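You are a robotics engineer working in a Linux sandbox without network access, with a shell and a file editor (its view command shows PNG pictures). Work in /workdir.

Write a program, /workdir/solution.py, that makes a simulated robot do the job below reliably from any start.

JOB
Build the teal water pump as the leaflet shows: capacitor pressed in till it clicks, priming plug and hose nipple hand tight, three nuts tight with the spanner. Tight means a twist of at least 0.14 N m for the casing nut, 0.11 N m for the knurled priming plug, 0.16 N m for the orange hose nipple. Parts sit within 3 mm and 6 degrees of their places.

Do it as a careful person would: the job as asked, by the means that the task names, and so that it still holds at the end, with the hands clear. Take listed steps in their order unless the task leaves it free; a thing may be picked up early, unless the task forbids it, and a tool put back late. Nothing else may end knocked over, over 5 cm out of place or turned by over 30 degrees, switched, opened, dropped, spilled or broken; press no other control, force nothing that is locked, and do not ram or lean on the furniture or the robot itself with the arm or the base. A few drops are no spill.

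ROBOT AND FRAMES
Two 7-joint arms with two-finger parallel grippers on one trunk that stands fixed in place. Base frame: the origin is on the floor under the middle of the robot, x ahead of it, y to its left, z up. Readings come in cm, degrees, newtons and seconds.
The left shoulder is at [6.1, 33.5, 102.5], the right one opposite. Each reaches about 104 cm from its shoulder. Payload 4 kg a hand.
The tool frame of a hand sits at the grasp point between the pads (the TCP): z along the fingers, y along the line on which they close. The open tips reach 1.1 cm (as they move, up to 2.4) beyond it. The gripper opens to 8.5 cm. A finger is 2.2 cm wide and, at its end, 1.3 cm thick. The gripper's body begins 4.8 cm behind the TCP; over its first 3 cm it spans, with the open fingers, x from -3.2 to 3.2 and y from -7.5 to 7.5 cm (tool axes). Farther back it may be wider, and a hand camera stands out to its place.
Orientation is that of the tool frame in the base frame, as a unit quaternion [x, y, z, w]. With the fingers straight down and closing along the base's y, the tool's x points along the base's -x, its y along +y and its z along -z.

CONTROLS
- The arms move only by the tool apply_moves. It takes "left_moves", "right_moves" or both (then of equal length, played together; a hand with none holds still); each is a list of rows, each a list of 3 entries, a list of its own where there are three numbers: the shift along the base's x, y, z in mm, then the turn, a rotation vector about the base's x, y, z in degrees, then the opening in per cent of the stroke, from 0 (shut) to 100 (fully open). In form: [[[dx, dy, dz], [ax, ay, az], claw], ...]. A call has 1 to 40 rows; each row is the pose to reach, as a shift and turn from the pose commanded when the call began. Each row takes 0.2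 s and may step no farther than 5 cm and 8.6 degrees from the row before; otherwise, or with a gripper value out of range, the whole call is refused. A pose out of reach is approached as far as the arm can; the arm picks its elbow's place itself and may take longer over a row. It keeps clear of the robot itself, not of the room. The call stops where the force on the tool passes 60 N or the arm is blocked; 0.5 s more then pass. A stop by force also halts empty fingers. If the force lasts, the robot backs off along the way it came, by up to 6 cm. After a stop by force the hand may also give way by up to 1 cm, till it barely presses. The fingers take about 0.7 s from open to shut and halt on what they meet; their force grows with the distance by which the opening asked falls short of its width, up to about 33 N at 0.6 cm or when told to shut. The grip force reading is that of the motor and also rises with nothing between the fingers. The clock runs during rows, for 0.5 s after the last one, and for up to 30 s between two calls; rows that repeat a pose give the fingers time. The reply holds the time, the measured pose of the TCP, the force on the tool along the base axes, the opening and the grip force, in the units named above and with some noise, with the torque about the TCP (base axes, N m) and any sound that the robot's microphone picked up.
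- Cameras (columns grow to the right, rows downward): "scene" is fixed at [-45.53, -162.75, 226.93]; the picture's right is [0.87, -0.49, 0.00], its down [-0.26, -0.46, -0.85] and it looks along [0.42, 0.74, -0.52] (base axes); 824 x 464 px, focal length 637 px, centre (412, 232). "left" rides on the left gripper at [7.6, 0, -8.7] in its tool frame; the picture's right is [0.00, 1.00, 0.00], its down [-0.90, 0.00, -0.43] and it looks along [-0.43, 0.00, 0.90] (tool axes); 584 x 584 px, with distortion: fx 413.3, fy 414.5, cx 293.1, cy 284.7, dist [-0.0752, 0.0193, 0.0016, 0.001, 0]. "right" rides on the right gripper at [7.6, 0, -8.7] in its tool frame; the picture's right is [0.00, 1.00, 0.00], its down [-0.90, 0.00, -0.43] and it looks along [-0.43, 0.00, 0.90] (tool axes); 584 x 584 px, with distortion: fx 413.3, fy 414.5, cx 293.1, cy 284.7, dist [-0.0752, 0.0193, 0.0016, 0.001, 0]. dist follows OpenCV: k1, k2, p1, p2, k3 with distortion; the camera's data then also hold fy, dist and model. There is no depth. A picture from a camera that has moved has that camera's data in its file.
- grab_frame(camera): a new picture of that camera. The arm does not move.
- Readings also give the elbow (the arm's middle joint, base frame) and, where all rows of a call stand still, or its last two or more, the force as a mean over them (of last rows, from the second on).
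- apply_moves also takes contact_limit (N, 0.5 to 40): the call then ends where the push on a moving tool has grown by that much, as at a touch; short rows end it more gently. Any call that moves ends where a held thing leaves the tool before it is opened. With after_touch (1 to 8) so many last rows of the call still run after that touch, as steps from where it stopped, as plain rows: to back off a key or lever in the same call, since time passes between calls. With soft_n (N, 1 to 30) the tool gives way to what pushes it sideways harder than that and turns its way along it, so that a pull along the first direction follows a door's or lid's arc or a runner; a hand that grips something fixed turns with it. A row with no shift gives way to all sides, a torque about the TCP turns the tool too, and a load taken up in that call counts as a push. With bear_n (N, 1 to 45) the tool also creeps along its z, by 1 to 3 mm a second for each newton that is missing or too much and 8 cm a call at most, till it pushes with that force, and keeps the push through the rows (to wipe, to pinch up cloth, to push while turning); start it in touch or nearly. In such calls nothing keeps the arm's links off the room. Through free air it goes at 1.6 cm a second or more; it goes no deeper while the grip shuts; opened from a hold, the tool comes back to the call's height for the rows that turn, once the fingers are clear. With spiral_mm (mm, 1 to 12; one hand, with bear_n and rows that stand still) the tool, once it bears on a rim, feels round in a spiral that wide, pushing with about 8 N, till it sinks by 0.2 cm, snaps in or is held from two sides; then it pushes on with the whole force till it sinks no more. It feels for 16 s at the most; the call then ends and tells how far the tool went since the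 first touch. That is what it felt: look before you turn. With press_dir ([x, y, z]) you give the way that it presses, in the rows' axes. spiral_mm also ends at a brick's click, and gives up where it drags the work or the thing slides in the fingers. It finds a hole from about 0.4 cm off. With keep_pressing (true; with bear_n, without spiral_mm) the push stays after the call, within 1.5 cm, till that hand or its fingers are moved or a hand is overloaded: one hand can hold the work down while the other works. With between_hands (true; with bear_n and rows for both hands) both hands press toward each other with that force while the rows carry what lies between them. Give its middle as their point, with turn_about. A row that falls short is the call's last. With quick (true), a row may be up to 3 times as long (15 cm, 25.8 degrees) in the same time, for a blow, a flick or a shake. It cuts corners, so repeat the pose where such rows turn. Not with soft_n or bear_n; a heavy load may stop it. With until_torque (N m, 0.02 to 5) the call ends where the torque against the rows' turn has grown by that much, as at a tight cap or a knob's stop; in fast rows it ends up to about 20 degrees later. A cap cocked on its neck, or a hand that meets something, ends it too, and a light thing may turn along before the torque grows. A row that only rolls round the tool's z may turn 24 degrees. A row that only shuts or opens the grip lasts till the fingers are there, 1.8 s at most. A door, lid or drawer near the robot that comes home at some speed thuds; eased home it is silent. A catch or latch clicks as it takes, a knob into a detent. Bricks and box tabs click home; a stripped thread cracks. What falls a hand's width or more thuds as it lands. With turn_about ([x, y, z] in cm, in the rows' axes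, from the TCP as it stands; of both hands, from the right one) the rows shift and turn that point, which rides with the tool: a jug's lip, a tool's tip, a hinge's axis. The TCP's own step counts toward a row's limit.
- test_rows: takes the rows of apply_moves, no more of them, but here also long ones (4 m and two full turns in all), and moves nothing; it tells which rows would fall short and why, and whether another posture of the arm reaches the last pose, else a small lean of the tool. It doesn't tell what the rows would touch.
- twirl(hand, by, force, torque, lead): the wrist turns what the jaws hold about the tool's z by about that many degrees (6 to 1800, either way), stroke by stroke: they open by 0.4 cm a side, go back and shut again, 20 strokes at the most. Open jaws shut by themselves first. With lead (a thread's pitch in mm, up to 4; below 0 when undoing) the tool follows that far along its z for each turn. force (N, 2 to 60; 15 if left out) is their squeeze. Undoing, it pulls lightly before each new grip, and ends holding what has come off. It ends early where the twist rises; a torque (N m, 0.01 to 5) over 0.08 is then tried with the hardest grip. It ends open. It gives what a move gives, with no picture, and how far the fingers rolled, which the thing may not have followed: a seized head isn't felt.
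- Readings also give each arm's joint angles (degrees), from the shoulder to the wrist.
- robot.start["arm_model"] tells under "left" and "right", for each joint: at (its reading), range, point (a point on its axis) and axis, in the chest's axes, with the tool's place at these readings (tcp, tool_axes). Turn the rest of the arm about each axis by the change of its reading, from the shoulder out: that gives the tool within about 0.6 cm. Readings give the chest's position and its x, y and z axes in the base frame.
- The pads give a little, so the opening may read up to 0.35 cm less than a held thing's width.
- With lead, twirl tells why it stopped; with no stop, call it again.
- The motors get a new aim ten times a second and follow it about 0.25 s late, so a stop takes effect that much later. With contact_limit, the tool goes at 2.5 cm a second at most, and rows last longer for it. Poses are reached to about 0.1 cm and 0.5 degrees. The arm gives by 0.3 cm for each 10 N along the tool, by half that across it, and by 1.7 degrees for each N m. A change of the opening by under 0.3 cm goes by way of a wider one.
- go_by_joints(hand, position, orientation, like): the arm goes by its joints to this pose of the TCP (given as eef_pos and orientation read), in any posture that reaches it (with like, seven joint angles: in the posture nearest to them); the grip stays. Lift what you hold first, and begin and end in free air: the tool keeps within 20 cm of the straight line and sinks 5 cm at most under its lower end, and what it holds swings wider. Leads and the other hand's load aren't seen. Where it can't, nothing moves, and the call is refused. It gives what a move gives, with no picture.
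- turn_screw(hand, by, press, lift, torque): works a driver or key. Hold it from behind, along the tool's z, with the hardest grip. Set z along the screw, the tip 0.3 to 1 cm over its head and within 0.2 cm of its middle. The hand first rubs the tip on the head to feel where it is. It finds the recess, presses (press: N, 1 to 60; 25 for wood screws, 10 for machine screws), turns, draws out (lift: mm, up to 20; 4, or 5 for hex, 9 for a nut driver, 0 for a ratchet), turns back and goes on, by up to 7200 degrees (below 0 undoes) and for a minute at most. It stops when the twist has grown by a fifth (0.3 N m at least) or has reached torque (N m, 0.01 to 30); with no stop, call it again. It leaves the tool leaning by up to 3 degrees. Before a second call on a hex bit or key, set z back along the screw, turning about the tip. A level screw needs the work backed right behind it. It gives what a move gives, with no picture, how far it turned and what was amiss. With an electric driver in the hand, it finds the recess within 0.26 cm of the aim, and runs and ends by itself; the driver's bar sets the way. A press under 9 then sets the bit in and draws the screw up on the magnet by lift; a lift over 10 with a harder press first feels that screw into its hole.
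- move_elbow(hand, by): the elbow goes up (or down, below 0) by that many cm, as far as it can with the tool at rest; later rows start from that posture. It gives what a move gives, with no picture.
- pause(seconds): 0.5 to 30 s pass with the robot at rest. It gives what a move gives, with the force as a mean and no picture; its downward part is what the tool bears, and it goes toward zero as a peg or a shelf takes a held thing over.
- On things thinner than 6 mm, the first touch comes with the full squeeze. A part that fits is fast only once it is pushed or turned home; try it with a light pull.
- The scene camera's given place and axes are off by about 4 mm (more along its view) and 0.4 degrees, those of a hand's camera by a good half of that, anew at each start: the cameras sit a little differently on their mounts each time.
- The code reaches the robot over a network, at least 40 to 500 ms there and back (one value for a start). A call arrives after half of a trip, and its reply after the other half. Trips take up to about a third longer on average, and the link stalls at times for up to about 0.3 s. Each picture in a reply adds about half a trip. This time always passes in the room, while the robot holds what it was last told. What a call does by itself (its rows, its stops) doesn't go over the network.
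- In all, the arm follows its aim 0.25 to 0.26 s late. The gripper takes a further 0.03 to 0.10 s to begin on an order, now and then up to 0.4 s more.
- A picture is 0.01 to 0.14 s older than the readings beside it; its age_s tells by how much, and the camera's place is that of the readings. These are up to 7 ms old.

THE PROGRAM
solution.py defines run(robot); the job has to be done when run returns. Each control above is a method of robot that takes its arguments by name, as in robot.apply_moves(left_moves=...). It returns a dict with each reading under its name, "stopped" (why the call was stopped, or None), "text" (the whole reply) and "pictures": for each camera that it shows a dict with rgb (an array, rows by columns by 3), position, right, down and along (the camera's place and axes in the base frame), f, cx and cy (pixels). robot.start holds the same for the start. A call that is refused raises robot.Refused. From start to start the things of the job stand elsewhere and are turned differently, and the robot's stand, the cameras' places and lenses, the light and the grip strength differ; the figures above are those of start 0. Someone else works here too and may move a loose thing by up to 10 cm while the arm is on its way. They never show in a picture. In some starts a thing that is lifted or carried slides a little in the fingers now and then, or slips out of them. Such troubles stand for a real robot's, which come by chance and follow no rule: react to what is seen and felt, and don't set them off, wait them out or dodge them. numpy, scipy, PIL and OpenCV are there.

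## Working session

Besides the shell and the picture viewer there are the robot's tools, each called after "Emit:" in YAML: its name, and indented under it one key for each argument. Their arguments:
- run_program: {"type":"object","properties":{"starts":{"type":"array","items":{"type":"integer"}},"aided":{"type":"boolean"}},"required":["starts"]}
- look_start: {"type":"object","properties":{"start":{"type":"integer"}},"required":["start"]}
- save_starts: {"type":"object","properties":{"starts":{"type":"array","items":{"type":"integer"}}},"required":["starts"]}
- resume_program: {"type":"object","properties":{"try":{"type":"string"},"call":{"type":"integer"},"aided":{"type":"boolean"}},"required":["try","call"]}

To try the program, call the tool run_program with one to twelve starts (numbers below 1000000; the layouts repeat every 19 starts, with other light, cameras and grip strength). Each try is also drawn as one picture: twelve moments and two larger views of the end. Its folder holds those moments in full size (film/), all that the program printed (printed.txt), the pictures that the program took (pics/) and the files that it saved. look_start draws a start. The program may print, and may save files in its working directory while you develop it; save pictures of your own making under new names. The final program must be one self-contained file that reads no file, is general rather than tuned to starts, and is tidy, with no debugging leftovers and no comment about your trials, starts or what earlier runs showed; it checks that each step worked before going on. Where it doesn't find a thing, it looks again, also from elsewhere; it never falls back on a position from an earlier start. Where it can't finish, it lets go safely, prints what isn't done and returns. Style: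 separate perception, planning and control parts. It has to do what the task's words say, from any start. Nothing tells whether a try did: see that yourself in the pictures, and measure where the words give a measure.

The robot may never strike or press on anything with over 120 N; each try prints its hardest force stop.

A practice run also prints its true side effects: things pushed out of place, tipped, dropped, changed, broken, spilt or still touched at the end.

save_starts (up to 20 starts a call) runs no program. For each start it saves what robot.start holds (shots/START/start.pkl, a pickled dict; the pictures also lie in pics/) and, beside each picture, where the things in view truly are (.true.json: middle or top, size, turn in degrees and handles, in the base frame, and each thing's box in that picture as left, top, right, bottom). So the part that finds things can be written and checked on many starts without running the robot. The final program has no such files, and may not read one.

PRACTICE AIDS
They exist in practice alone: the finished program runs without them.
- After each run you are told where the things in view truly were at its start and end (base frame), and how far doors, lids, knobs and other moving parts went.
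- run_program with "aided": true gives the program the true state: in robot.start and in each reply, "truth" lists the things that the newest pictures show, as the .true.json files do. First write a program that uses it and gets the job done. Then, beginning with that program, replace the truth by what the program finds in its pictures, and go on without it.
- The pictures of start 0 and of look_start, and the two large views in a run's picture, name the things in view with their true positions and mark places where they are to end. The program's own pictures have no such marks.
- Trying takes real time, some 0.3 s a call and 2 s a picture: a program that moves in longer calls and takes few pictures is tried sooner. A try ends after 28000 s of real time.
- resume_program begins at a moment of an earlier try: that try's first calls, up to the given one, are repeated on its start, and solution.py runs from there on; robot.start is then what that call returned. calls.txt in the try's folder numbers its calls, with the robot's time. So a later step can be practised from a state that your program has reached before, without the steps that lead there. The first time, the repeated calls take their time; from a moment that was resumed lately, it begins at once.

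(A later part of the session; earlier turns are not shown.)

Emit:
run_program:
  starts: [112,113,114,115,116,117,118,119,120,121,122,123]
  aided: false

```text
start 112: the program ran to its end; ended at 2951 s after 1381 calls; force stops 0; side effects: none; picture: runs/036_start112/film.png
truly, at the start (base frame, cm): teal pump housing middle [73.9, 30.8, 81.4], turned -89.0 degrees; pump rotor middle [85.6, 45.0, 82.3], turned -96.0 degrees; pump bearing middle [57.8, 46.6, 75.5], turned -94.0 degrees; end shield middle [73.9, 46.5, 75.3], turned -95.0 degrees; red gasket middle [58.4, 55.8, 76.1], turned -94.0 degrees; shaft seal middle [57.4, 40.6, 75.7], turned -94.0 degrees; brass impeller middle [56.9, 33.6, 75.7], turned -94.0 degrees; teal pump casing middle [81.8, 7.3, 77.1], turned -73.0 degrees; pump capacitor middle [69.2, 5.8, 78.7], turned -83.0 degrees; casing nut middle [61.5, 17.2, 75.5], turned -90.0 degrees; casing nut middle [61.5, 12.7, 75.5], turned -90.0 degrees; casing nut middle [61.5, 8.2, 75.5], turned -90.0 degrees; knurled priming plug middle [67.6, 19.4, 76.1], turned -83.0 degrees; orange hose nipple middle [68.3, 13.0, 77.2], turned -83.0 degrees; pump parts board middle [57.7, 45.8, 75.0], turned -94.0 degrees; spanner middle [54.7, 19.3, 75.8], turned -75.0 degrees
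truly, at the end (base frame, cm): teal pump housing middle [69.5, 37.0, 81.4], turned -156.0 degrees; pump rotor middle [70.1, 35.6, 83.7], turned -159.0 degrees; brass impeller middle [70.1, 35.6, 89.5], turned -155.0 degrees; teal pump casing middle [69.8, 34.5, 89.6], turned -155.0 degrees; pump capacitor middle [67.0, 42.6, 81.3], turned -150.0 degrees; casing nut middle [64.5, 36.2, 87.9], turned 166.0 degrees; casing nut middle [72.4, 30.5, 87.9], turned 94.0 degrees; casing nut middle [73.4, 40.2, 87.9], turned -166.0 degrees; knurled priming plug middle [66.8, 31.1, 91.9], turned -82.0 degrees; orange hose nipple middle [70.1, 35.7, 94.2], turned -70.0 degrees; spanner middle [54.6, 19.3, 75.8], turned -77.0 degrees; spanner rest middle [54.9, 19.3, 74.8], turned -76.0 degrees; pump parts board middle [57.7, 45.8, 75.0], turned -94.0 degrees; nut holder middle [61.5, 12.7, 74.7], turned -90.0 degrees; fittings holder middle [68.1, 12.2, 74.9], turned -84.0 degrees; black test lead middle [62.4, -29.2, 74.2]
tightening nut 2: the spanner has shifted in the fingers
tightening nut 2: it was not where it had been
The pump is built.

start 113: the program ran to its end; ended at 3423 s after 1696 calls; force stops 0; side effects: none; picture: runs/036_start113/film.png
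truly, at the start (base frame, cm): teal pump housing middle [73.0, 31.3, 81.4], turned -91.0 degrees; pump rotor middle [85.8, 45.1, 82.3], turned -95.0 degrees; pump bearing middle [55.5, 45.3, 75.5], turned -90.0 degrees; end shield middle [70.6, 45.6, 75.3], turned -93.0 degrees; red gasket middle [55.5, 54.5, 76.1], turned -90.0 degrees; shaft seal middle [55.5, 39.3, 75.7], turned -90.0 degrees; brass impeller middle [55.4, 32.3, 75.7], turned -90.0 degrees; teal pump casing middle [81.5, 8.8, 77.1], turned -80.0 degrees; pump capacitor middle [68.2, 2.2, 78.7], turned -86.0 degrees; casing nut middle [61.9, 20.2, 75.5], turned -92.0 degrees; casing nut middle [61.7, 15.7, 75.5], turned -92.0 degrees; casing nut middle [61.5, 11.2, 75.5], turned -92.0 degrees; knurled priming plug middle [67.3, 15.8, 76.1], turned -86.0 degrees; orange hose nipple middle [67.8, 9.5, 77.2], turned -86.0 degrees; pump parts board middle [55.5, 44.5, 75.0], turned -90.0 degrees; left rim clip middle [56.8, -63.0, 74.8], turned to 110.0 degrees (shut 0.0, open 110.0)
truly, at the end (base frame, cm): teal pump housing middle [69.4, 36.9, 81.4], turned -156.0 degrees; pump rotor middle [70.0, 35.5, 83.7], turned -161.0 degrees; end shield middle [70.4, 34.7, 86.1], turned -157.0 degrees; brass impeller middle [70.0, 35.6, 89.5], turned -155.0 degrees; teal pump casing middle [69.8, 34.3, 89.7], turned -156.0 degrees; pump capacitor middle [67.0, 42.5, 81.3], turned -155.0 degrees; casing nut middle [73.3, 40.1, 87.9], turned -68.0 degrees; casing nut middle [64.5, 36.2, 87.9], turned -122.0 degrees; casing nut middle [72.3, 30.4, 87.9], turned 172.0 degrees; knurled priming plug middle [66.8, 31.0, 91.9], turned -88.0 degrees; orange hose nipple middle [70.0, 35.5, 94.2], turned -84.0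 degrees; spanner middle [55.1, 15.1, 75.8], turned -97.0 degrees; spanner rest middle [55.1, 15.3, 74.8], turned -96.0 degrees; pump parts board middle [55.5, 44.5, 75.0], turned -90.0 degrees; nut holder middle [61.7, 15.7, 74.7], turned -92.0 degrees; fittings holder middle [67.8, 8.6, 74.9], turned -86.0 degrees
truly, parts that move: left rim clip turns from 0 (shut) to 110 (open) degrees: 110 at the start, 110 to 110 on the way, 110 at the end
fitting the end shield: it was not where it had been
tightening nut 3: the spanner has shifted in the fingers
going over the nuts again: it doesn't get tight
going over the nuts again: the spanner has shifted in the fingers
The pump is built.

start 114: the program ran to its end; ended at 3377 s after 1877 calls; force stops 0; side effects: none; picture: runs/036_start114/film.png
truly, at the start (base frame, cm): teal pump housing middle [74.6, 29.9, 81.4], turned -90.0 degrees; pump rotor middle [80.2, 56.5, 82.3], turned -95.0 degrees; pump bearing middle [57.4, 43.0, 75.5], turned -96.0 degrees; end shield middle [74.0, 43.7, 75.3], turned -87.0 degrees; red gasket middle [58.3, 52.1, 76.1], turned -96.0 degrees; shaft seal middle [56.8, 37.0, 75.7], turned -96.0 degrees; brass impeller middle [56.1, 30.0, 75.7], turned -96.0 degrees; teal pump casing middle [80.5, 14.8, 77.1], turned -101.0 degrees; pump capacitor middle [68.5, 6.2, 78.7], turned -90.0 degrees; casing nut middle [60.9, 19.8, 75.5], turned -82.0 degrees; casing nut middle [61.5, 15.3, 75.5], turned -82.0 degrees; casing nut middle [62.1, 10.8, 75.5], turned -82.0 degrees; knurled priming plug middle [68.5, 19.9, 76.1], turned -90.0 degrees; orange hose nipple middle [68.5, 13.5, 77.2], turned -90.0 degrees; spanner middle [55.3, 9.4, 75.8], turned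 -92.0 degrees; pump parts board middle [57.3, 42.2, 75.0], turned -96.0 degrees
truly, at the end (base frame, cm): teal pump housing middle [69.7, 37.2, 81.4], turned -156.0 degrees; pump rotor middle [70.2, 35.8, 83.7], turned -160.0 degrees; end shield middle [70.6, 35.0, 86.1], turned -156.0 degrees; brass impeller middle [70.2, 35.8, 89.5], turned -156.0 degrees; teal pump casing middle [70.0, 34.6, 89.7], turned -156.0 degrees; pump capacitor middle [67.2, 42.8, 81.3], turned -156.0 degrees; casing nut middle [64.7, 36.4, 87.9], turned -123.0 degrees; casing nut middle [72.5, 30.7, 87.9], turned 175.0 degrees; casing nut middle [73.5, 40.4, 87.9], turned -66.0 degrees; knurled priming plug middle [67.0, 31.3, 91.9], turned -91.0 degrees; orange hose nipple middle [70.3, 35.9, 94.2], turned -86.0 degrees; pump parts board middle [57.3, 42.2, 75.0], turned -96.0 degrees; nut holder middle [61.5, 15.3, 74.7], turned -82.0 degrees; spanner middle [55.3, 9.4, 75.8], turned -93.0 degrees; spanner rest middle [55.3, 9.4, 74.8], turned -92.0 degrees; fittings holder middle [68.5, 12.7, 74.9], turned -90.0 degrees
running down nut 3: it stops short of its seat
tightening nut 1: it doesn't get tight
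tightening nut 1: the spanner has shifted in the fingers
tightening nut 2: it doesn't get tight
tightening nut 2: it doesn't get tight
The pump is built.

start 115: the program ran to its end; ended at 2297 s after 1075 calls; force stops 0; side effects: none; picture: runs/036_start115/film.png
truly, at the start (base frame, cm): teal pump housing middle [76.6, 29.7, 81.4], turned -90.0 degrees; pump rotor middle [72.4, 55.5, 82.3], turned -82.0 degrees; pump bearing middle [56.2, 42.8, 75.5], turned -87.0 degrees; end shield middle [71.0, 43.2, 75.3], turned -92.0 degrees; red gasket middle [55.8, 52.0, 76.1], turned -87.0 degrees; shaft seal middle [56.5, 36.8, 75.7], turned -87.0 degrees; brass impeller middle [56.8, 29.8, 75.7], turned -87.0 degrees; teal pump casing middle [83.2, 14.4, 77.1], turned -94.0 degrees; pump capacitor middle [71.5, 3.0, 78.7], turned -89.0 degrees; casing nut middle [62.6, 19.6, 75.5], turned -93.0 degrees; casing nut middle [62.4, 15.1, 75.5], turned -93.0 degrees; knurled priming plug middle [71.2, 16.7, 76.1], turned -89.0 degrees; orange hose nipple middle [71.3, 10.3, 77.2], turned -89.0 degrees; left rim clip middle [56.8, -63.0, 74.8], turned to 110.0 degrees (shut 0.0, open 110.0); pump parts board middle [56.2, 42.0, 75.0], turned -87.0 degrees; front guard middle [62.0, -72.0, 76.8], turned -90.0 degrees
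truly, at the end (base frame, cm): teal pump housing middle [69.5, 36.9, 81.4], turned -156.0 degrees; pump rotor middle [70.1, 35.6, 83.7], turned -142.0 degrees; end shield middle [70.5, 34.7, 86.1], turned -155.0 degrees; brass impeller middle [70.0, 35.6, 89.5], turned -144.0 degrees; teal pump casing middle [69.8, 34.4, 89.6], turned -156.0 degrees; pump capacitor middle [67.0, 42.6, 81.3], turned -155.0 degrees; casing nut middle [64.5, 36.2, 87.9], turned 163.0 degrees; casing nut middle [72.3, 30.5, 87.9], turned 90.0 degrees; casing nut middle [73.4, 40.1, 87.9], turned -140.0 degrees; knurled priming plug middle [66.8, 31.1, 91.9], turned -89.0 degrees; orange hose nipple middle [70.1, 35.7, 94.2], turned -86.0 degrees; pump parts board middle [56.2, 42.0, 75.0], turned -87.0 degrees; nut holder middle [62.4, 15.1, 74.7], turned -93.0 degrees; spanner middle [53.1, 8.4, 75.8], turned -80.0 degrees; spanner rest middle [53.1, 8.3, 74.8], turned -80.0 degrees; fittings holder middle [71.4, 9.5, 74.9], turned -89.0 degrees
truly, parts that move: left rim clip turns from 0 (shut) to 110 (open) degrees: 110 at the start, 110 to 110 on the way, 110 at the end
fitting the impeller: it stops short of its seat
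The pump is built.

start 116: the program ran to its end; ended at 2133 s after 846 calls; force stops 0; side effects: none; picture: runs/036_start116/film.png
truly, at the start (base frame, cm): teal pump housing middle [75.3, 30.2, 81.4], turned -87.0 degrees; pump rotor middle [84.1, 44.6, 82.3], turned -123.0 degrees; pump bearing middle [57.0, 45.9, 75.5], turned -89.0 degrees; end shield middle [70.7, 44.9, 75.3], turned -95.0 degrees; red gasket middle [56.9, 55.1, 76.1], turned -89.0 degrees; shaft seal middle [57.1, 39.9, 75.7], turned -89.0 degrees; brass impeller middle [57.2, 32.9, 75.7], turned -89.0 degrees; teal pump casing middle [80.8, 11.6, 77.1], turned -70.0 degrees; pump capacitor middle [67.7, 3.4, 78.7], turned -90.0 degrees; casing nut middle [61.5, 15.4, 75.5], turned -90.0 degrees; casing nut middle [61.5, 10.9, 75.5], turned -90.0 degrees; casing nut middle [61.4, 6.4, 75.5], turned -90.0 degrees; knurled priming plug middle [67.8, 17.1, 76.1], turned -90.0 degrees; orange hose nipple middle [67.8, 10.7, 77.2], turned -90.0 degrees; spanner middle [54.6, 13.6, 75.8], turned -75.0 degrees; spanner rest middle [54.6, 13.6, 74.8], turned -75.0 degrees
truly, at the end (base frame, cm): teal pump housing middle [69.4, 37.3, 81.4], turned -157.0 degrees; pump rotor middle [70.0, 36.0, 83.7], turned -162.0 degrees; brass impeller middle [70.0, 36.0, 89.5], turned -154.0 degrees; teal pump casing middle [69.7, 34.7, 89.7], turned -156.0 degrees; pump capacitor middle [67.0, 42.9, 81.3], turned -157.0 degrees; casing nut middle [73.3, 40.5, 87.9], turned -81.0 degrees; casing nut middle [72.2, 30.8, 87.9], turned 160.0 degrees; casing nut middle [64.4, 36.6, 87.9], turned -137.0 degrees; knurled priming plug middle [66.7, 31.5, 91.9], turned -89.0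 degrees; orange hose nipple middle [70.0, 36.0, 94.2], turned -86.0 degrees; spanner middle [54.7, 13.7, 75.8], turned -75.0 degrees; pump parts board middle [57.0, 45.1, 75.0], turned -89.0 degrees; spanner rest middle [54.6, 13.6, 74.8], turned -75.0 degrees; nut holder middle [61.5, 10.9, 74.7], turned -90.0 degrees; fittings holder middle [67.7, 9.9, 74.9], turned -90.0 degrees; black test lead middle [62.4, -29.2, 74.2]
The pump is built.

start 117: the program ran to its end; ended at 2190 s after 989 calls; force stops 0; side effects: none; picture: runs/036_start117/film.png
truly, at the start (base frame, cm): teal pump housing middle [77.5, 31.2, 81.4], turned -91.0 degrees; pump rotor middle [73.8, 56.0, 82.3], turned -83.0 degrees; pump bearing middle [57.4, 41.5, 75.5], turned -93.0 degrees; end shield middle [71.8, 44.7, 75.3], turned -90.0 degrees; red gasket middle [57.9, 50.7, 76.1], turned -93.0 degrees; shaft seal middle [57.1, 35.5, 75.7], turned -93.0 degrees; brass impeller middle [56.7, 28.6, 75.7], turned -93.0 degrees; teal pump casing middle [81.0, 8.3, 77.1], turned -77.0 degrees; pump capacitor middle [69.0, 2.6, 78.7], turned -86.0 degrees; casing nut middle [60.8, 13.8, 75.5], turned -90.0 degrees; knurled priming plug middle [68.1, 16.2, 76.1], turned -86.0 degrees; orange hose nipple middle [68.5, 9.8, 77.2], turned -86.0 degrees; left rim clip middle [56.8, -63.0, 74.8], turned to 110.0 degrees (shut 0.0, open 110.0); pump parts board middle [57.4, 40.7, 75.0], turned -93.0 degrees; front guard middle [62.0, -72.0, 76.8], turned -90.0 degrees; black test lead middle [62.4, -29.2, 74.2]
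truly, at the end (base frame, cm): teal pump housing middle [69.7, 37.3, 81.4], turned -156.0 degrees; pump rotor middle [70.3, 36.0, 83.7], turned -150.0 degrees; end shield middle [70.7, 35.1, 86.1], turned -156.0 degrees; brass impeller middle [70.2, 36.0, 89.5], turned -155.0 degrees; teal pump casing middle [70.0, 34.8, 89.6], turned -156.0 degrees; pump capacitor middle [67.2, 43.0, 81.3], turned -152.0 degrees; casing nut middle [73.5, 40.6, 87.9], turned -137.0 degrees; casing nut middle [64.7, 36.6, 87.9], turned 160.0 degrees; casing nut middle [72.5, 30.9, 87.9], turned 98.0 degrees; knurled priming plug middle [67.0, 31.5, 91.9], turned -83.0 degrees; orange hose nipple middle [70.3, 36.1, 94.2], turned -83.0 degrees; pump parts board middle [57.4, 40.7, 75.0], turned -93.0 degrees; spanner middle [52.3, 12.4, 75.8], turned -96.0 degrees; spanner rest middle [52.4, 12.4, 74.8], turned -95.0 degrees; nut holder middle [60.8, 9.3, 74.7], turned -90.0 degrees; fittings holder middle [68.5, 9.0, 74.9], turned -86.0 degrees
truly, parts that move: left rim clip turns from 0 (shut) to 110 (open) degrees: 110 at the start, 110 to 110 on the way, 110 at the end
The pump is built.

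start 118: the program ran to its end; ended at 2890 s after 1342 calls; force stops 0; side effects: none; picture: runs/036_start118/film.png
truly, at the start (base frame, cm): teal pump housing middle [81.0, 30.3, 81.4], turned -84.0 degrees; pump rotor middle [70.9, 56.6, 82.3], turned -71.0 degrees; pump bearing middle [58.6, 40.6, 75.5], turned -88.0 degrees; end shield middle [71.8, 44.7, 75.3], turned -90.0 degrees; red gasket middle [58.4, 49.8, 76.1], turned -88.0 degrees; shaft seal middle [58.8, 34.6, 75.7], turned -88.0 degrees; brass impeller middle [59.0, 27.6, 75.7], turned -88.0 degrees; teal pump casing middle [80.7, 7.4, 77.1], turned -77.0 degrees; pump capacitor middle [67.2, 7.0, 78.7], turned -93.0 degrees; casing nut middle [61.5, 17.2, 75.5], turned -90.0 degrees; casing nut middle [61.5, 12.7, 75.5], turned -90.0 degrees; casing nut middle [61.5, 8.2, 75.5], turned -90.0 degrees; orange hose nipple middle [67.5, 14.3, 77.2], turned -93.0 degrees; pump parts board middle [58.6, 39.8, 75.0], turned -88.0 degrees; rotor rest middle [70.9, 56.6, 75.3], turned -71.0 degrees; spanner middle [55.4, 8.9, 75.8], turned -95.0 degrees
truly, at the end (base frame, cm): teal pump housing middle [69.6, 37.4, 81.4], turned -157.0 degrees; pump rotor middle [70.2, 36.0, 83.7], turned -138.0 degrees; end shield middle [70.6, 35.2, 86.1], turned -157.0 degrees; brass impeller middle [70.2, 36.0, 89.5], turned -143.0 degrees; teal pump casing middle [70.0, 34.8, 89.6], turned -156.0 degrees; pump capacitor middle [67.2, 43.0, 81.3], turned -164.0 degrees; casing nut middle [64.7, 36.7, 87.9], turned 161.0 degrees; casing nut middle [72.4, 30.9, 87.9], turned 92.0 degrees; casing nut middle [73.6, 40.5, 87.9], turned -136.0 degrees; knurled priming plug middle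 [67.0, 31.5, 91.9], turned -91.0 degrees; orange hose nipple middle [70.3, 36.0, 94.2], turned -88.0 degrees; pump parts board middle [58.6, 39.8, 75.0], turned -88.0 degrees; nut holder middle [61.5, 12.7, 74.7], turned -90.0 degrees; spanner middle [55.4, 8.8, 75.8], turned -96.0 degrees; spanner rest middle [55.4, 8.8, 74.8], turned -95.0 degrees; fittings holder middle [67.5, 13.6, 74.9], turned -93.0 degrees
fitting the bearing: it slipped out of the fingers
tightening nut 3: the spanner has shifted in the fingers
going over the nuts again: the spanner has shifted in the fingers
The pump is built.

start 119: the program ran to its end; ended at 3340 s after 1689 calls; force stops 0; side effects: none; picture: runs/036_start119/film.png
truly, at the start (base frame, cm): teal pump housing middle [75.6, 30.1, 81.4], turned -86.0 degrees; pump rotor middle [82.8, 52.4, 82.3], turned -98.0 degrees; pump bearing middle [58.5, 42.2, 75.5], turned -90.0 degrees; end shield middle [71.8, 44.7, 75.3], turned -90.0 degrees; red gasket middle [58.5, 51.4, 76.1], turned -90.0 degrees; shaft seal middle [58.5, 36.2, 75.7], turned -90.0 degrees; brass impeller middle [58.5, 29.2, 75.7], turned -90.0 degrees; teal pump casing middle [82.4, 14.0, 77.1], turned -81.0 degrees; pump capacitor middle [69.3, 4.0, 78.7], turned -83.0 degrees; casing nut middle [59.8, 14.7, 75.5], turned -85.0 degrees; casing nut middle [60.2, 10.2, 75.5], turned -85.0 degrees; casing nut middle [60.6, 5.7, 75.5], turned -85.0 degrees; knurled priming plug middle [67.7, 17.6, 76.1], turned -83.0 degrees; orange hose nipple middle [68.5, 11.2, 77.2], turned -83.0 degrees; pump parts board middle [58.5, 41.4, 75.0], turned -90.0 degrees; spanner middle [52.3, 15.2, 75.8], turned -99.0 degrees
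truly, at the end (base frame, cm): teal pump housing middle [69.3, 37.4, 81.4], turned -156.0 degrees; end shield middle [70.3, 35.2, 86.1], turned -156.0 degrees; teal pump casing middle [69.6, 34.9, 89.6], turned -156.0 degrees; orange hose nipple middle [68.5, 11.2, 77.2], turned -83.0 degrees; pump parts board middle [58.5, 41.4, 75.0], turned -90.0 degrees; spanner rest middle [52.2, 15.2, 74.8], turned -99.0 degrees; spanner middle [48.8, 15.6, 74.4], turned -102.0 degrees; nut holder middle [60.2, 10.2, 74.7], turned -85.0 degrees; fittings holder middle [68.6, 10.4, 74.9], turned -83.0 degrees; black test lead middle [62.4, -29.2, 74.2]; red test lead middle [62.4, -21.2, 74.2]
tightening nut 2: it doesn't get tight
tightening nut 2: it doesn't get tight
tightening nut 2: it was not where it had been
tightening nut 2: the fingers met something
tightening nut 2: the fingers met something
tightening nut 2: the fingers met something
Stopped (tightening nut 2 goes on failing). Not done: tightening nut 2; tightening nut 3; going over the nuts again; putting the spanner back; screwing in the priming plug; screwing in the hose nipple

start 120: the program ran to its end; ended at 2409 s after 939 calls; force stops 0; side effects: none; picture: runs/036_start120/film.png
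truly, at the start (base frame, cm): teal pump housing middle [74.5, 31.2, 81.4], turned -88.0 degrees; pump rotor middle [83.6, 49.0, 82.3], turned -63.0 degrees; pump bearing middle [57.4, 44.7, 75.5], turned -89.0 degrees; end shield middle [71.8, 44.7, 75.3], turned -90.0 degrees; red gasket middle [57.1, 53.9, 76.1], turned -89.0 degrees; shaft seal middle [57.5, 38.7, 75.7], turned -89.0 degrees; brass impeller middle [57.7, 31.7, 75.7], turned -89.0 degrees; teal pump casing middle [80.7, 9.4, 77.1], turned -87.0 degrees; pump capacitor middle [68.9, 2.3, 78.7], turned -93.0 degrees; casing nut middle [62.4, 23.0, 75.5], turned -95.0 degrees; casing nut middle [62.0, 18.5, 75.5], turned -95.0 degrees; casing nut middle [61.6, 14.0, 75.5], turned -95.0 degrees; knurled priming plug middle [69.7, 15.9, 76.1], turned -93.0 degrees; orange hose nipple middle [69.3, 9.5, 77.2], turned -93.0 degrees; pump parts board middle [57.4, 43.9, 75.0], turned -89.0 degrees; spanner middle [53.7, 17.2, 75.8], turned -92.0 degrees
truly, at the end (base frame, cm): teal pump housing middle [69.8, 37.4, 81.4], turned -156.0 degrees; pump rotor middle [70.4, 36.1, 83.7], turned -149.0 degrees; brass impeller middle [70.3, 36.1, 89.5], turned -157.0 degrees; teal pump casing middle [70.1, 34.8, 89.7], turned -156.0 degrees; pump capacitor middle [67.3, 43.1, 81.3], turned -160.0 degrees; casing nut middle [64.8, 36.7, 87.9], turned -137.0 degrees; casing nut middle [73.7, 40.6, 87.9], turned -65.0 degrees; casing nut middle [72.6, 31.0, 87.9], turned 173.0 degrees; knurled priming plug middle [67.1, 31.5, 91.9], turned -94.0 degrees; orange hose nipple middle [70.4, 36.1, 94.2], turned -90.0 degrees; spanner middle [53.9, 17.2, 75.8], turned -91.0 degrees; spanner rest middle [53.7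, 17.2, 74.8], turned -92.0 degrees; nut holder middle [62.0, 18.5, 74.7], turned -95.0 degrees; pump parts board middle [57.4, 43.9, 75.0], turned -89.0 degrees; fittings holder middle [69.2, 8.8, 74.9], turned -93.0 degrees; black test lead middle [62.4, -29.2, 74.2]
screwing in the priming plug: it slipped out of the fingers
screwing in the priming plug: a move was cut short
The pump is built.

start 121: the program ran to its end; ended at 2497 s after 991 calls; force stops 0; side effects: none; picture: runs/036_start121/film.png
truly, at the start (base frame, cm): teal pump housing middle [75.1, 30.7, 81.4], turned -94.0 degrees; pump rotor middle [84.8, 55.2, 82.3], turned -70.0 degrees; pump bearing middle [56.3, 43.4, 75.5], turned -88.0 degrees; end shield middle [70.5, 45.4, 75.3], turned -87.0 degrees; red gasket middle [56.0, 52.6, 76.1], turned -88.0 degrees; shaft seal middle [56.4, 37.4, 75.7], turned -88.0 degrees; brass impeller middle [56.6, 30.4, 75.7], turned -88.0 degrees; teal pump casing middle [81.2, 14.6, 77.1], turned -107.0 degrees; pump capacitor middle [69.4, 5.3, 78.7], turned -81.0 degrees; casing nut middle [60.7, 17.1, 75.5], turned -86.0 degrees; casing nut middle [61.1, 12.6, 75.5], turned -86.0 degrees; casing nut middle [61.4, 8.1, 75.5], turned -86.0 degrees; knurled priming plug middle [67.2, 18.8, 76.1], turned -81.0 degrees; orange hose nipple middle [68.3, 12.5, 77.2], turned -81.0 degrees; spanner middle [54.1, 11.3, 75.8], turned -81.0 degrees; spanner rest middle [54.1, 11.3, 74.8], turned -81.0 degrees
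truly, at the end (base frame, cm): teal pump housing middle [69.7, 36.2, 81.4], turned -155.0 degrees; pump rotor middle [70.3, 34.9, 83.7], turned -148.0 degrees; brass impeller middle [70.3, 34.9, 89.5], turned -155.0 degrees; teal pump casing middle [70.1, 33.7, 89.6], turned -155.0 degrees; pump capacitor middle [67.1, 41.8, 81.3], turned -145.0 degrees; casing nut middle [64.7, 35.4, 87.9], turned 166.0 degrees; casing nut middle [72.7, 29.8, 87.9], turned 94.0 degrees; casing nut middle [73.5, 39.5, 87.9], turned -140.0 degrees; knurled priming plug middle [67.2, 30.4, 91.9], turned -79.0 degrees; orange hose nipple middle [70.4, 35.0, 94.2], turned -75.0 degrees; pump parts board middle [56.3, 42.5, 75.0], turned -88.0 degrees; spanner middle [54.1, 11.3, 75.8], turned -81.0 degrees; spanner rest middle [54.1, 11.3, 74.8], turned -81.0 degrees; nut holder middle [61.1, 12.6, 74.7], turned -86.0 degrees; fittings holder middle [68.4, 11.6, 74.9], turned -80.0 degrees; black test lead middle [62.4, -29.2, 74.2]
The pump is built.

start 122: the program ran to its end; ended at 2243 s after 1004 calls; force stops 0; side effects: none; picture: runs/036_start122/film.png
truly, at the start (base frame, cm): teal pump housing middle [76.1, 30.5, 81.4], turned -95.0 degrees; pump rotor middle [85.3, 50.4, 82.3], turned -107.0 degrees; pump bearing middle [55.5, 40.8, 75.5], turned -94.0 degrees; end shield middle [71.3, 48.5, 75.3], turned -113.0 degrees; red gasket middle [56.2, 49.9, 76.1], turned -94.0 degrees; shaft seal middle [55.1, 34.8, 75.7], turned -94.0 degrees; brass impeller middle [54.6, 27.8, 75.7], turned -94.0 degrees; teal pump casing middle [80.7, 10.1, 77.1], turned -82.0 degrees; pump capacitor middle [69.7, 4.1, 78.7], turned -83.0 degrees; casing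 nut middle [62.0, 18.8, 75.5], turned -91.0 degrees; casing nut middle [61.9, 14.3, 75.5], turned -91.0 degrees; casing nut middle [61.9, 9.8, 75.5], turned -91.0 degrees; knurled priming plug middle [68.1, 17.7, 76.1], turned -83.0 degrees; orange hose nipple middle [68.9, 11.4, 77.2], turned -83.0 degrees; spanner middle [56.3, 4.7, 75.8], turned -92.0 degrees; spanner rest middle [56.3, 4.7, 74.8], turned -92.0 degrees
truly, at the end (base frame, cm): teal pump housing middle [70.2, 36.9, 81.4], turned 179.0 degrees; pump rotor middle [70.2, 35.5, 83.7], turned 173.0 degrees; brass impeller middle [70.2, 35.5, 89.5], turned 179.0 degrees; teal pump casing middle [69.5, 34.5, 89.6], turned 179.0 degrees; pump capacitor middle [70.3, 43.1, 81.3], turned -174.0 degrees; casing nut middle [65.4, 38.4, 87.9], turned 147.0 degrees; casing nut middle [70.1, 29.9, 87.9], turned 74.0 degrees; casing nut middle [75.1, 38.2, 87.9], turned -169.0 degrees; knurled priming plug middle [65.4, 32.8, 91.9], turned -107.0 degrees; orange hose nipple middle [70.3, 35.5, 94.2], turned -104.0 degrees; pump parts board middle [55.5, 39.9, 75.0], turned -94.0 degrees; nut holder middle [61.9, 14.3, 74.7], turned -91.0 degrees; spanner middle [56.2, 4.7, 75.8], turned -93.0 degrees; fittings holder middle [68.9, 10.6, 74.9], turned -83.0 degrees; spanner rest middle [56.3, 4.7, 74.8], turned -92.0 degrees; black test lead middle [62.4, -29.2, 74.2]
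The pump is built.

start 123: the program ran to its end; ended at 2221 s after 1059 calls; force stops 0; side effects: none; picture: runs/036_start123/film.png
truly, at the start (base frame, cm): teal pump housing middle [73.0, 30.4, 81.4], turned -87.0 degrees; pump rotor middle [83.0, 51.7, 82.3], turned -93.0 degrees; pump bearing middle [55.6, 42.2, 75.5], turned -94.0 degrees; end shield middle [71.8, 44.7, 75.3], turned -90.0 degrees; red gasket middle [56.2, 51.4, 76.1], turned -94.0 degrees; shaft seal middle [55.3, 36.2, 75.7], turned -94.0 degrees; brass impeller middle [54.9, 29.2, 75.7], turned -94.0 degrees; teal pump casing middle [80.3, 13.1, 77.1], turned -101.0 degrees; pump capacitor middle [68.8, 6.0, 78.7], turned -83.0 degrees; casing nut middle [61.3, 17.1, 75.5], turned -89.0 degrees; casing nut middle [61.4, 12.6, 75.5], turned -89.0 degrees; casing nut middle [61.5, 8.1, 75.5], turned -89.0 degrees; knurled priming plug middle [67.2, 19.6, 76.1], turned -83.0 degrees; orange hose nipple middle [67.9, 13.3, 77.2], turned -83.0 degrees; pump parts board middle [55.6, 41.4, 75.0], turned -94.0 degrees; spanner middle [54.0, 9.1, 75.8], turned -102.0 degrees
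truly, at the end (base frame, cm): teal pump housing middle [69.6, 36.5, 81.4], turned -155.0 degrees; pump rotor middle [70.2, 35.2, 83.7], turned -158.0 degrees; brass impeller middle [70.2, 35.2, 89.5], turned -155.0 degrees; teal pump casing middle [70.0, 33.9, 89.6], turned -155.0 degrees; pump capacitor middle [67.0, 42.1, 81.3], turned -149.0 degrees; casing nut middle [73.4, 39.8, 87.9], turned -137.0 degrees; casing nut middle [64.6, 35.6, 87.9], turned 162.0 degrees; casing nut middle [72.6, 30.1, 87.9], turned 95.0 degrees; knurled priming plug middle [67.1, 30.6, 91.9], turned -83.0 degrees; orange hose nipple middle [70.3, 35.2, 94.2], turned -80.0 degrees; pump parts board middle [55.6, 41.4, 75.0], turned -94.0 degrees; nut holder middle [61.4, 12.6, 74.7], turned -89.0 degrees; spanner middle [54.0, 9.1, 75.8], turned -102.0 degrees; spanner rest middle [54.0, 9.1, 74.8], turned -102.0 degrees; fittings holder middle [68.0, 12.5, 74.9], turned -83.0 degrees; black test lead middle [62.4, -29.2, 74.2]
The pump is built.
```

```bash
cd /workdir; ls runs/036_start119 runs/036_start119/film; ls runs/036_start119/pics | wc -l; head -c 1500 runs/036_start119/calls.txt; echo; sed -n '1000,1012p' runs/036_start119/calls.txt | cut -c1-400
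```

```text
runs/036_start119:
calls.txt
film
film.png
pics
printed.txt
solution.py

runs/036_start119/film:
00_0s.png
01_91s.png
02_193s.png
03_311s.png
04_486s.png
05_752s.png
06_1172s.png
07_1451s.png
08_1784s.png
09_2197s.png
10_2996s.png
11_3340s.png
328
1 3.9 s go_by_joints
2 14.1 s go_by_joints
3 15.4 s pause
4 15.7 s grab_frame
5 18.2 s go_by_joints
6 19.5 s pause
7 19.8 s grab_frame
8 23.4 s go_by_joints
9 24.7 s pause
10 25.1 s grab_frame
11 27.6 s go_by_joints
12 29.0 s pause
13 29.3 s grab_frame
14 36.3 s go_by_joints
15 37.6 s pause
16 38.0 s grab_frame
17 42.6 s go_by_joints
18 43.9 s pause
19 44.2 s grab_frame
20 48.9 s go_by_joints
21 50.2 s pause
22 50.5 s grab_frame
23 57.1 s go_by_joints
24 58.4 s apply_moves
25 59.7 s pause
26 60.0 s grab_frame
27 91.2 s apply_moves
28 95.0 s go_by_joints
29 98.3 s go_by_joints
30 101.8 s apply_moves
31 103.2 s apply_moves
32 104.5 s pause
33 104.8 s grab_frame
34 109.1 s apply_moves
35 111.2 s apply_moves
36 114.1 s apply_moves
37 116.1 s apply_moves
38 118.0 s apply_moves
39 121.4 s go_by_joints
40 122.8 s pause
41 123.1 s grab_frame
42 126.3 s apply_moves
43 129.1 s go_by_joints
44 132.1 s apply_moves
45 133.4 s pause
46 133.7 s grab_frame
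47 136.1 s apply_moves
48 139.7 s apply_moves
49 141.4 s apply_moves
50 143.0 s apply_moves
51 144.4 s apply_moves
52 145.7 s pause
53 146.1 s grab_frame
54 148.3 s apply_moves
55 151.0 s go_by_joints
56 152.3 s pause
57 152.7 s grab_frame
58 154.7 s apply_moves
59 156.1 s pause
60 156.4 s grab_frame
61 158.8 s apply_moves
62 160.4 s apply_moves
63 162.1 s apply_moves
64 163.7 s apply_moves
65 166.3 s apply_moves
66 169.2 s apply_moves
67 170.9 s apply_moves
68 173.3 s apply_moves
69 174.6 s apply_moves
70 176.1 s go_by_joints
71 177.8 s a
1000 2180.6 s apply_moves
1001 2182.2 s apply_moves
1002 2183.8 s apply_moves
1003 2185.5 s apply_moves
1004 2187.1 s apply_moves
1005 2188.7 s apply_moves
1006 2190.4 s apply_moves
1007 2192.0 s apply_moves
1008 2193.6 s apply_moves
1009 2195.3 s apply_moves
1010 2196.9 s apply_moves
1011 2198.5 s apply_moves
1012 2200.2 s apply_moves
```

View /workdir/runs/036_start119/film.png

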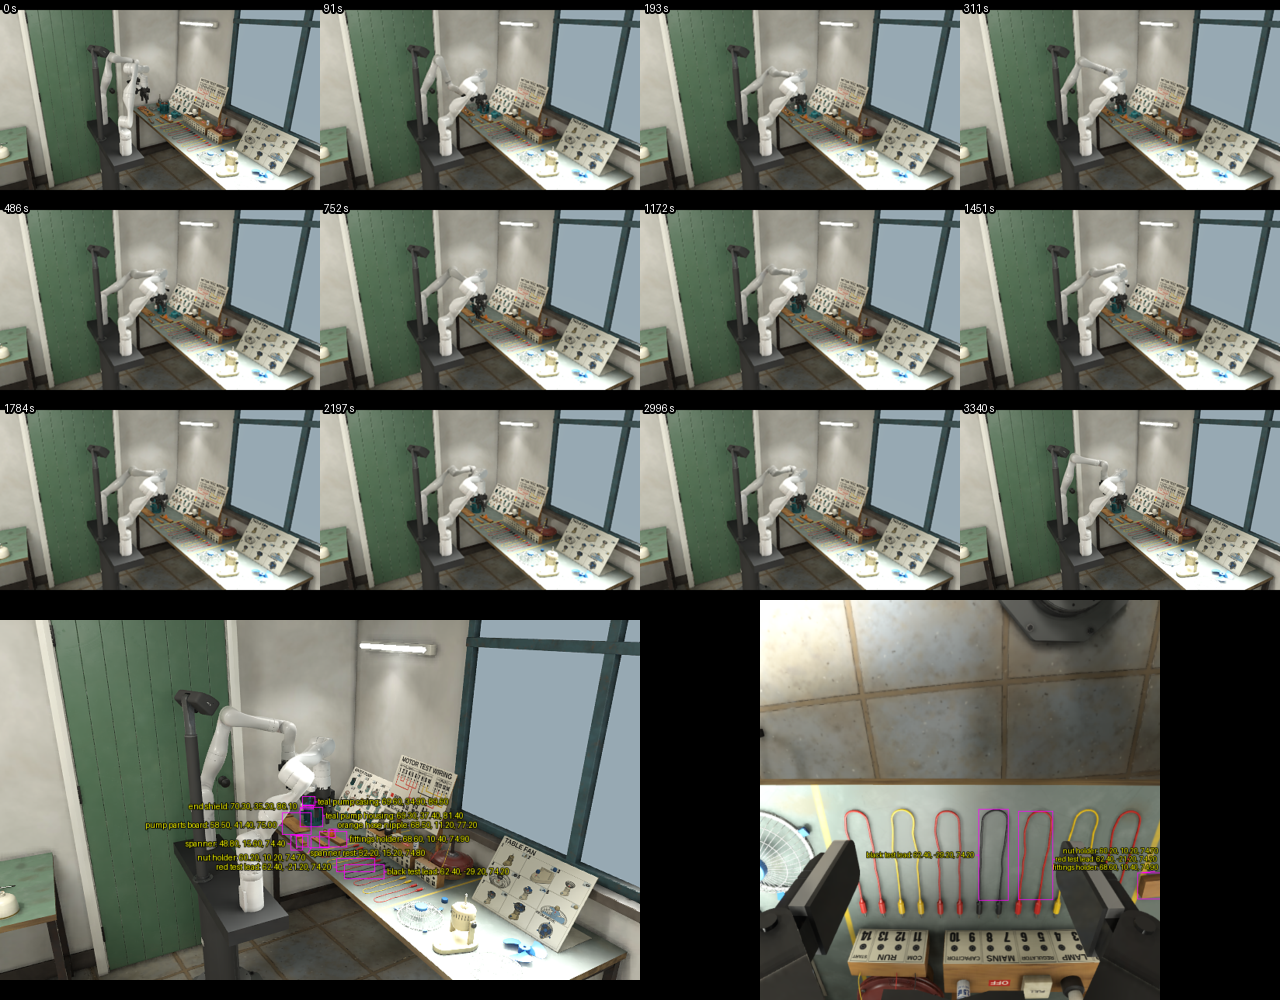

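```bash
cd /workdir; cat dev/sh.py | head -40; ls runs/036_start119/pics | sed -n '1,6p;150,330p' | grep png | tr '\n' ' '; cat runs/036_start119/pics/$(ls runs/036_start119/pics | grep json | tail -1); cat runs/036_start119/printed.txt; grep -n "SPANNER" dev/src/20_parts.py dev/src/40_plan.py; grep -nE "^NUT_" dev/src/*.py
```

```text
import pickle,sys,cv2,numpy as np,glob
sys.path.insert(0,'/workdir/dev')
from mont import mont
def load(run,fn='shots.pkl'):
    f=open(sorted(glob.glob(f'/workdir/runs/{run}') or glob.glob(f'/workdir/runs/{run}_*'))[0]+'/'+fn,'rb'); S=[]
    while True:
        try: o=pickle.load(f)
        except Exception: break
        S+= o if isinstance(o,list) else [o]
    for p in S:
        if 'png' in p: p['rgb']=cv2.imdecode(p['png'],1)
    return S
if __name__=='__main__':
    S=load(sys.argv[1]); cols=int(sys.argv[2]); sc=float(sys.argv[3])
    idx=[int(i) for i in sys.argv[4].split(',')] if len(sys.argv)>4 else range(len(S))
    crop=[int(i) for i in sys.argv[5].split(',')] if len(sys.argv)>5 else None
    ims=[]
    for i in idx:
        im=cv2.cvtColor(S[i]['rgb'],cv2.COLOR_RGB2BGR).copy()
        if crop: im=im[crop[1]:crop[3],crop[0]:crop[2]].copy()
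        cv2.putText(im,f"{i} {S[i]['tag']}",(3,14),0,0.5,(0,255,255),1); ims.append(im)
    mont(ims,cols=cols,scale=sc,rot=False)
000_left.png 000_right.png 000_scene.png 1599_left.png 1603_left.png 1607_left.png 1639_left.png 1643_left.png 1647_left.png 1651_left.png 166_left.png 1689_left.png 1700_left.png 1707_left.png 1712_left.png 1717_left.png 1721_left.png 1724_left.png 1727_left.png 172_left.png 1731_left.png 1737_left.png 1746_left.png 1756_left.png 180_left.png 184_left.png 188_left.png 201_left.png 207_left.png 216_left.png 221_left.png 224_left.png 235_left.png 240_left.png 249_left.png 253_left.png 256_left.png 267_left.png 270_left.png 273_left.png 281_left.png 288_left.png 298_left.png 302_left.png 305_left.png 322_left.png 328_left.png 337_left.png 342_left.png 351_left.png 356_left.png 366_left.png 370_left.png 373_left.png 387_left.png 392_left.png 402_left.png 406_left.png 410_left.png 447_left.png 455_left.png 459_left.png 463_left.png 500_left.png 507_left.png 511_left.png 515_left.png 560_left.png 714_left.png 722_left.png 727_left.png 731_left.png 735_left.png 739_left.png 751_left.png 755_left.png 784_left.png 788_left.png 792_left.png 796_left.png 800_left.png 849_left.png 853_left.png 857_left.png 883_left.png 887_left.png 923_left.png 927_left.png 931_left.png 935_left.png 967_left.png 971_left.png 975_left.png {"position": [73.77, 40.46, 102.61], "right": [-0.3198, -0.9474, 0.0034], "down": [-0.8448, 0.2868, 0.4516], "along": [-0.4289, 0.1415, -0.8922], "f": 413.3, "cx": 293.1, "cy": 284.7, "fy": 414.5, "dist": [-0.0752, 0.0193, 0.0016, 0.001, 0], "model": "radial", "age_s": 0.087}tightening nut 2: it doesn't get tight
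tightening nut 2: it doesn't get tight
tightening nut 2: it was not where it had been
tightening nut 2: the fingers met something
tightening nut 2: the fingers met something
tightening nut 2: the fingers met something
Stopped (tightening nut 2 goes on failing). Not done: tightening nut 2; tightening nut 3; going over the nuts again; putting the spanner back; screwing in the priming plug; screwing in the hose nipple
dev/src/20_parts.py:169:SPANNER_RING = ring(1.02, 0.8) + ring(0.73, 0.8)
dev/src/20_parts.py:170:SPANNER_SHANK = sum((path([(1.4, s * 0.66, 0.55), (4.0, s * 0.55, 0.55), (10.5, s * 0.62, 0.55),
dev/src/20_parts.py:208:SPANNER = Part("spanner", SPANNER_RING + SPANNER_SHANK
dev/src/40_plan.py:75:SPANNER_GRIP = Grip(1.35, -0.3, spare=1.05, offset=(-7.6, 0), yaw=180, period=360)
dev/src/40_plan.py:105:SPANNER_PLAY = 12.0         # how far the spanner turns on a nut that is already tight
dev/src/40_plan.py:106:SPANNER_ROOM = {0.0: (-80, 112), 120.0: (-112, 112), -120.0: (-112, 80)}   # from a stud's outward line
dev/src/40_plan.py:418:    low, high = SPANNER_ROOM[angle]
dev/src/40_plan.py:421:        pose = SPANNER_GRIP.pose(centre, handle + 180)
dev/src/20_parts.py:167:NUT_EDGES = sum((path([polar(0.75, a, 0.05), polar(0.75, a, 0.6)], 0.1) for a in range(0, 360, 60)),
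dev/src/40_plan.py:92:NUT_FOOT = 13.58
dev/src/40_plan.py:93:NUT_GRIP = Grip(1.3, 0.1, spare=1.0, period=60)
dev/src/40_plan.py:94:NUT_SEATS = {angle: Seat(NUT, NUT_GRIP, polar(STUD_CIRCLE, angle, NUT_FOOT), STUD_TOP, 180, reach=14.33, slack=0.42)
dev/src/40_plan.py:98:NUT_OFFSET = 0.6            # the pads stand this far outward of a nut that they turn, to clear the casing
dev/src/40_plan.py:99:NUT_STROKE = 60.0
dev/src/40_plan.py:100:NUT_RUN = 2160.0            # the turn from the start of the thread to just over the casing
dev/src/40_plan.py:101:NUT_ROUNDS = (15.0, 30.0, 45.0, 75.0, 900.0)    # how far beyond that the nuts are brought, one after the other
dev/src/40_plan.py:102:NUT_FIRM = 0.075
dev/src/40_plan.py:103:NUT_SHUT, NUT_LOOSE = 0.9, 1.9
dev/src/40_plan.py:104:NUT_TWIST = 0.26
```

```bash
cd /workdir; sed -n 340,368p dev/src/30_percept.py; grep -n "def twist" -B2 -A16 dev/src/50_arm.py; grep -n "def spanner_sweep" -A22 dev/src/40_plan.py; grep -n "def orbit" -A10 dev/src/50_arm.py
```

```text
    """The direction of the flat on the shaft's end."""
    fits = [refine(views, SHAFT_END, turned(rotor, a, rotor[:3, 3]), (0.15, 0.15, 0, 0, 0, 25))
            for a in range(0, 360, 40)]
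    return yaw_of(max(fits, key=lambda fit: fit[1])[0])


def sight_ring(view, spanner, stud):
    """The spanner's pose, the end of the stud that shows through its ring, and the turn of the nut."""
    spanner = refine([view], SPANNER_RING, spanner, (0.15, 0.15, 0.1, 0, 0, 0), 0.01)[0]
    end, score = refine([view], STUD_END, frame(stud), (0.3, 0.3, 0, 0, 0, 0))
    if score < 0.45:
        nut, score = nut_through(view, spanner, stud)
        return (spanner, nut[:3, 3], yaw_of(nut)) if score > 0.28 else None
    yaws = np.arange(0, 60, 2.0)
    nuts = [upright(end[:3, 3] - UP * (STUD_TOP - NUT_FOOT), yaw) for yaw in yaws]
    wave = np.mean(agreement([view], hexagon(1.3, 0.3), nuts, 0.02) * np.exp(6j * np.radians(yaws)))
    return spanner, end[:3, 3], float(np.angle(wave, deg=True) / 6)


def nut_through(view, spanner, stud):
    """The fit of a nut and its stud together, for when the stud's end alone is faint."""
    hole = view.through(place(spanner, ring(0.64, 0.8).points))
    steps = np.arange(-0.4, 0.41, 0.05)
    options = [upright(stud + [x, y, 0], yaw) for x, y, yaw in itertools.product(steps, steps, range(0, 60, 5))]
    pose = options[agreement([hole], STUD_IN_NUT, options, 0.02).argmax()]
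    return refine([hole], STUD_IN_NUT, pose, (0.05, 0.05, 0, 0, 0, 4))


# ------------------------------------------------------------------ things that have gone astray
157-        return self.width
158-
159:    def twist(self, centre):
160-        """The torque with which the hand turns a thing clockwise about an upright axis."""
161-        return float(self.torque[2] + np.cross(self.pose[:3, 3] - centre, self.force)[2] / 100)
162-
163-    def sidestep(self):
164-        """The shift that would ease a sideways push on the resting tool, if there is one."""
165-        push = self.force * [1, 1, 0]
166-        return np.clip(0.03 * push, -0.12, 0.12) * (np.linalg.norm(push) > 1.2)
167-
168-    def relax(self, centre):
169-        """Takes the sideways push and the twist about an upright axis off the resting tool."""
170-        for _ in range(4):
171-            twist, aside = self.twist(centre), self.sidestep()
172-            if abs(twist) < 0.07 and not aside.any():
173-                return
174-            self.follow([(shifted(turned(self.aim, 7 * twist, centre), aside), self.opening)] * 4)
175-
414:def spanner_sweep(kinematics, pump, angle):
415-    """The directions of the handle, first and last, between which a nut can be turned, or None."""
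416-    outward = yaw_of(pump) + angle
417-    centre = place(pump, polar(STUD_CIRCLE, angle, STUD_TOP + 1.0))
418-    low, high = SPANNER_ROOM[angle]
419-    runs = [[]]
420-    for handle in outward + np.arange(high, low - 1, -2.0):
421-        pose = SPANNER_GRIP.pose(centre, handle + 180)
422-        if kinematics.reaches(pose) and abs(yaw_of(pose)) < 106:
423-            runs[-1].append(handle)
424-        elif runs[-1]:
425-            runs.append([])
426-    handles = max(runs, key=len)
427-    if len(handles) < 31:
428-        return None
429-    sweeps = [(handles[k], handles[min(k + 35, len(handles) - 1)]) for k in range(max(1, len(handles) - 35))]
430-    first, last = min(sweeps, key=lambda sweep: abs(wrap(np.mean(sweep) + 180)))
431-    return max(first, last + 67), last
432-
433-
434-def between(start, end, share):
435-    rotation = Rotation.from_rotvec(turn_between(start, end) * share, degrees=True).as_matrix()
436-    return frame(start[:3, 3] + share * (end[:3, 3] - start[:3, 3]), rotation @ start[:3, :3])
87:    def orbit(self, centre, angle, hold=0):
88-        """Turns the hand about an upright axis."""
89-        waypoints = arc(self.aim, centre, 0, angle, 1 + int(abs(angle) / 6), self.opening)
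90-        return self.follow(waypoints + waypoints[-1:] * hold)
91-
92-    def settle(self, pose, within=0.04, tries=6):
93-        """Moves to a pose and works off the error that the joints' friction leaves."""
94-        self.move(pose, pace=1.5, hold=3)
95-        for _ in range(tries):
96-            miss, twist = pose[:3, 3] - self.pose[:3, 3], turn_between(self.pose, pose)
97-            if self.stopped or (np.linalg.norm(miss * [1, 1, 0.5]) < within and np.linalg.norm(twist) < 0.4):
```

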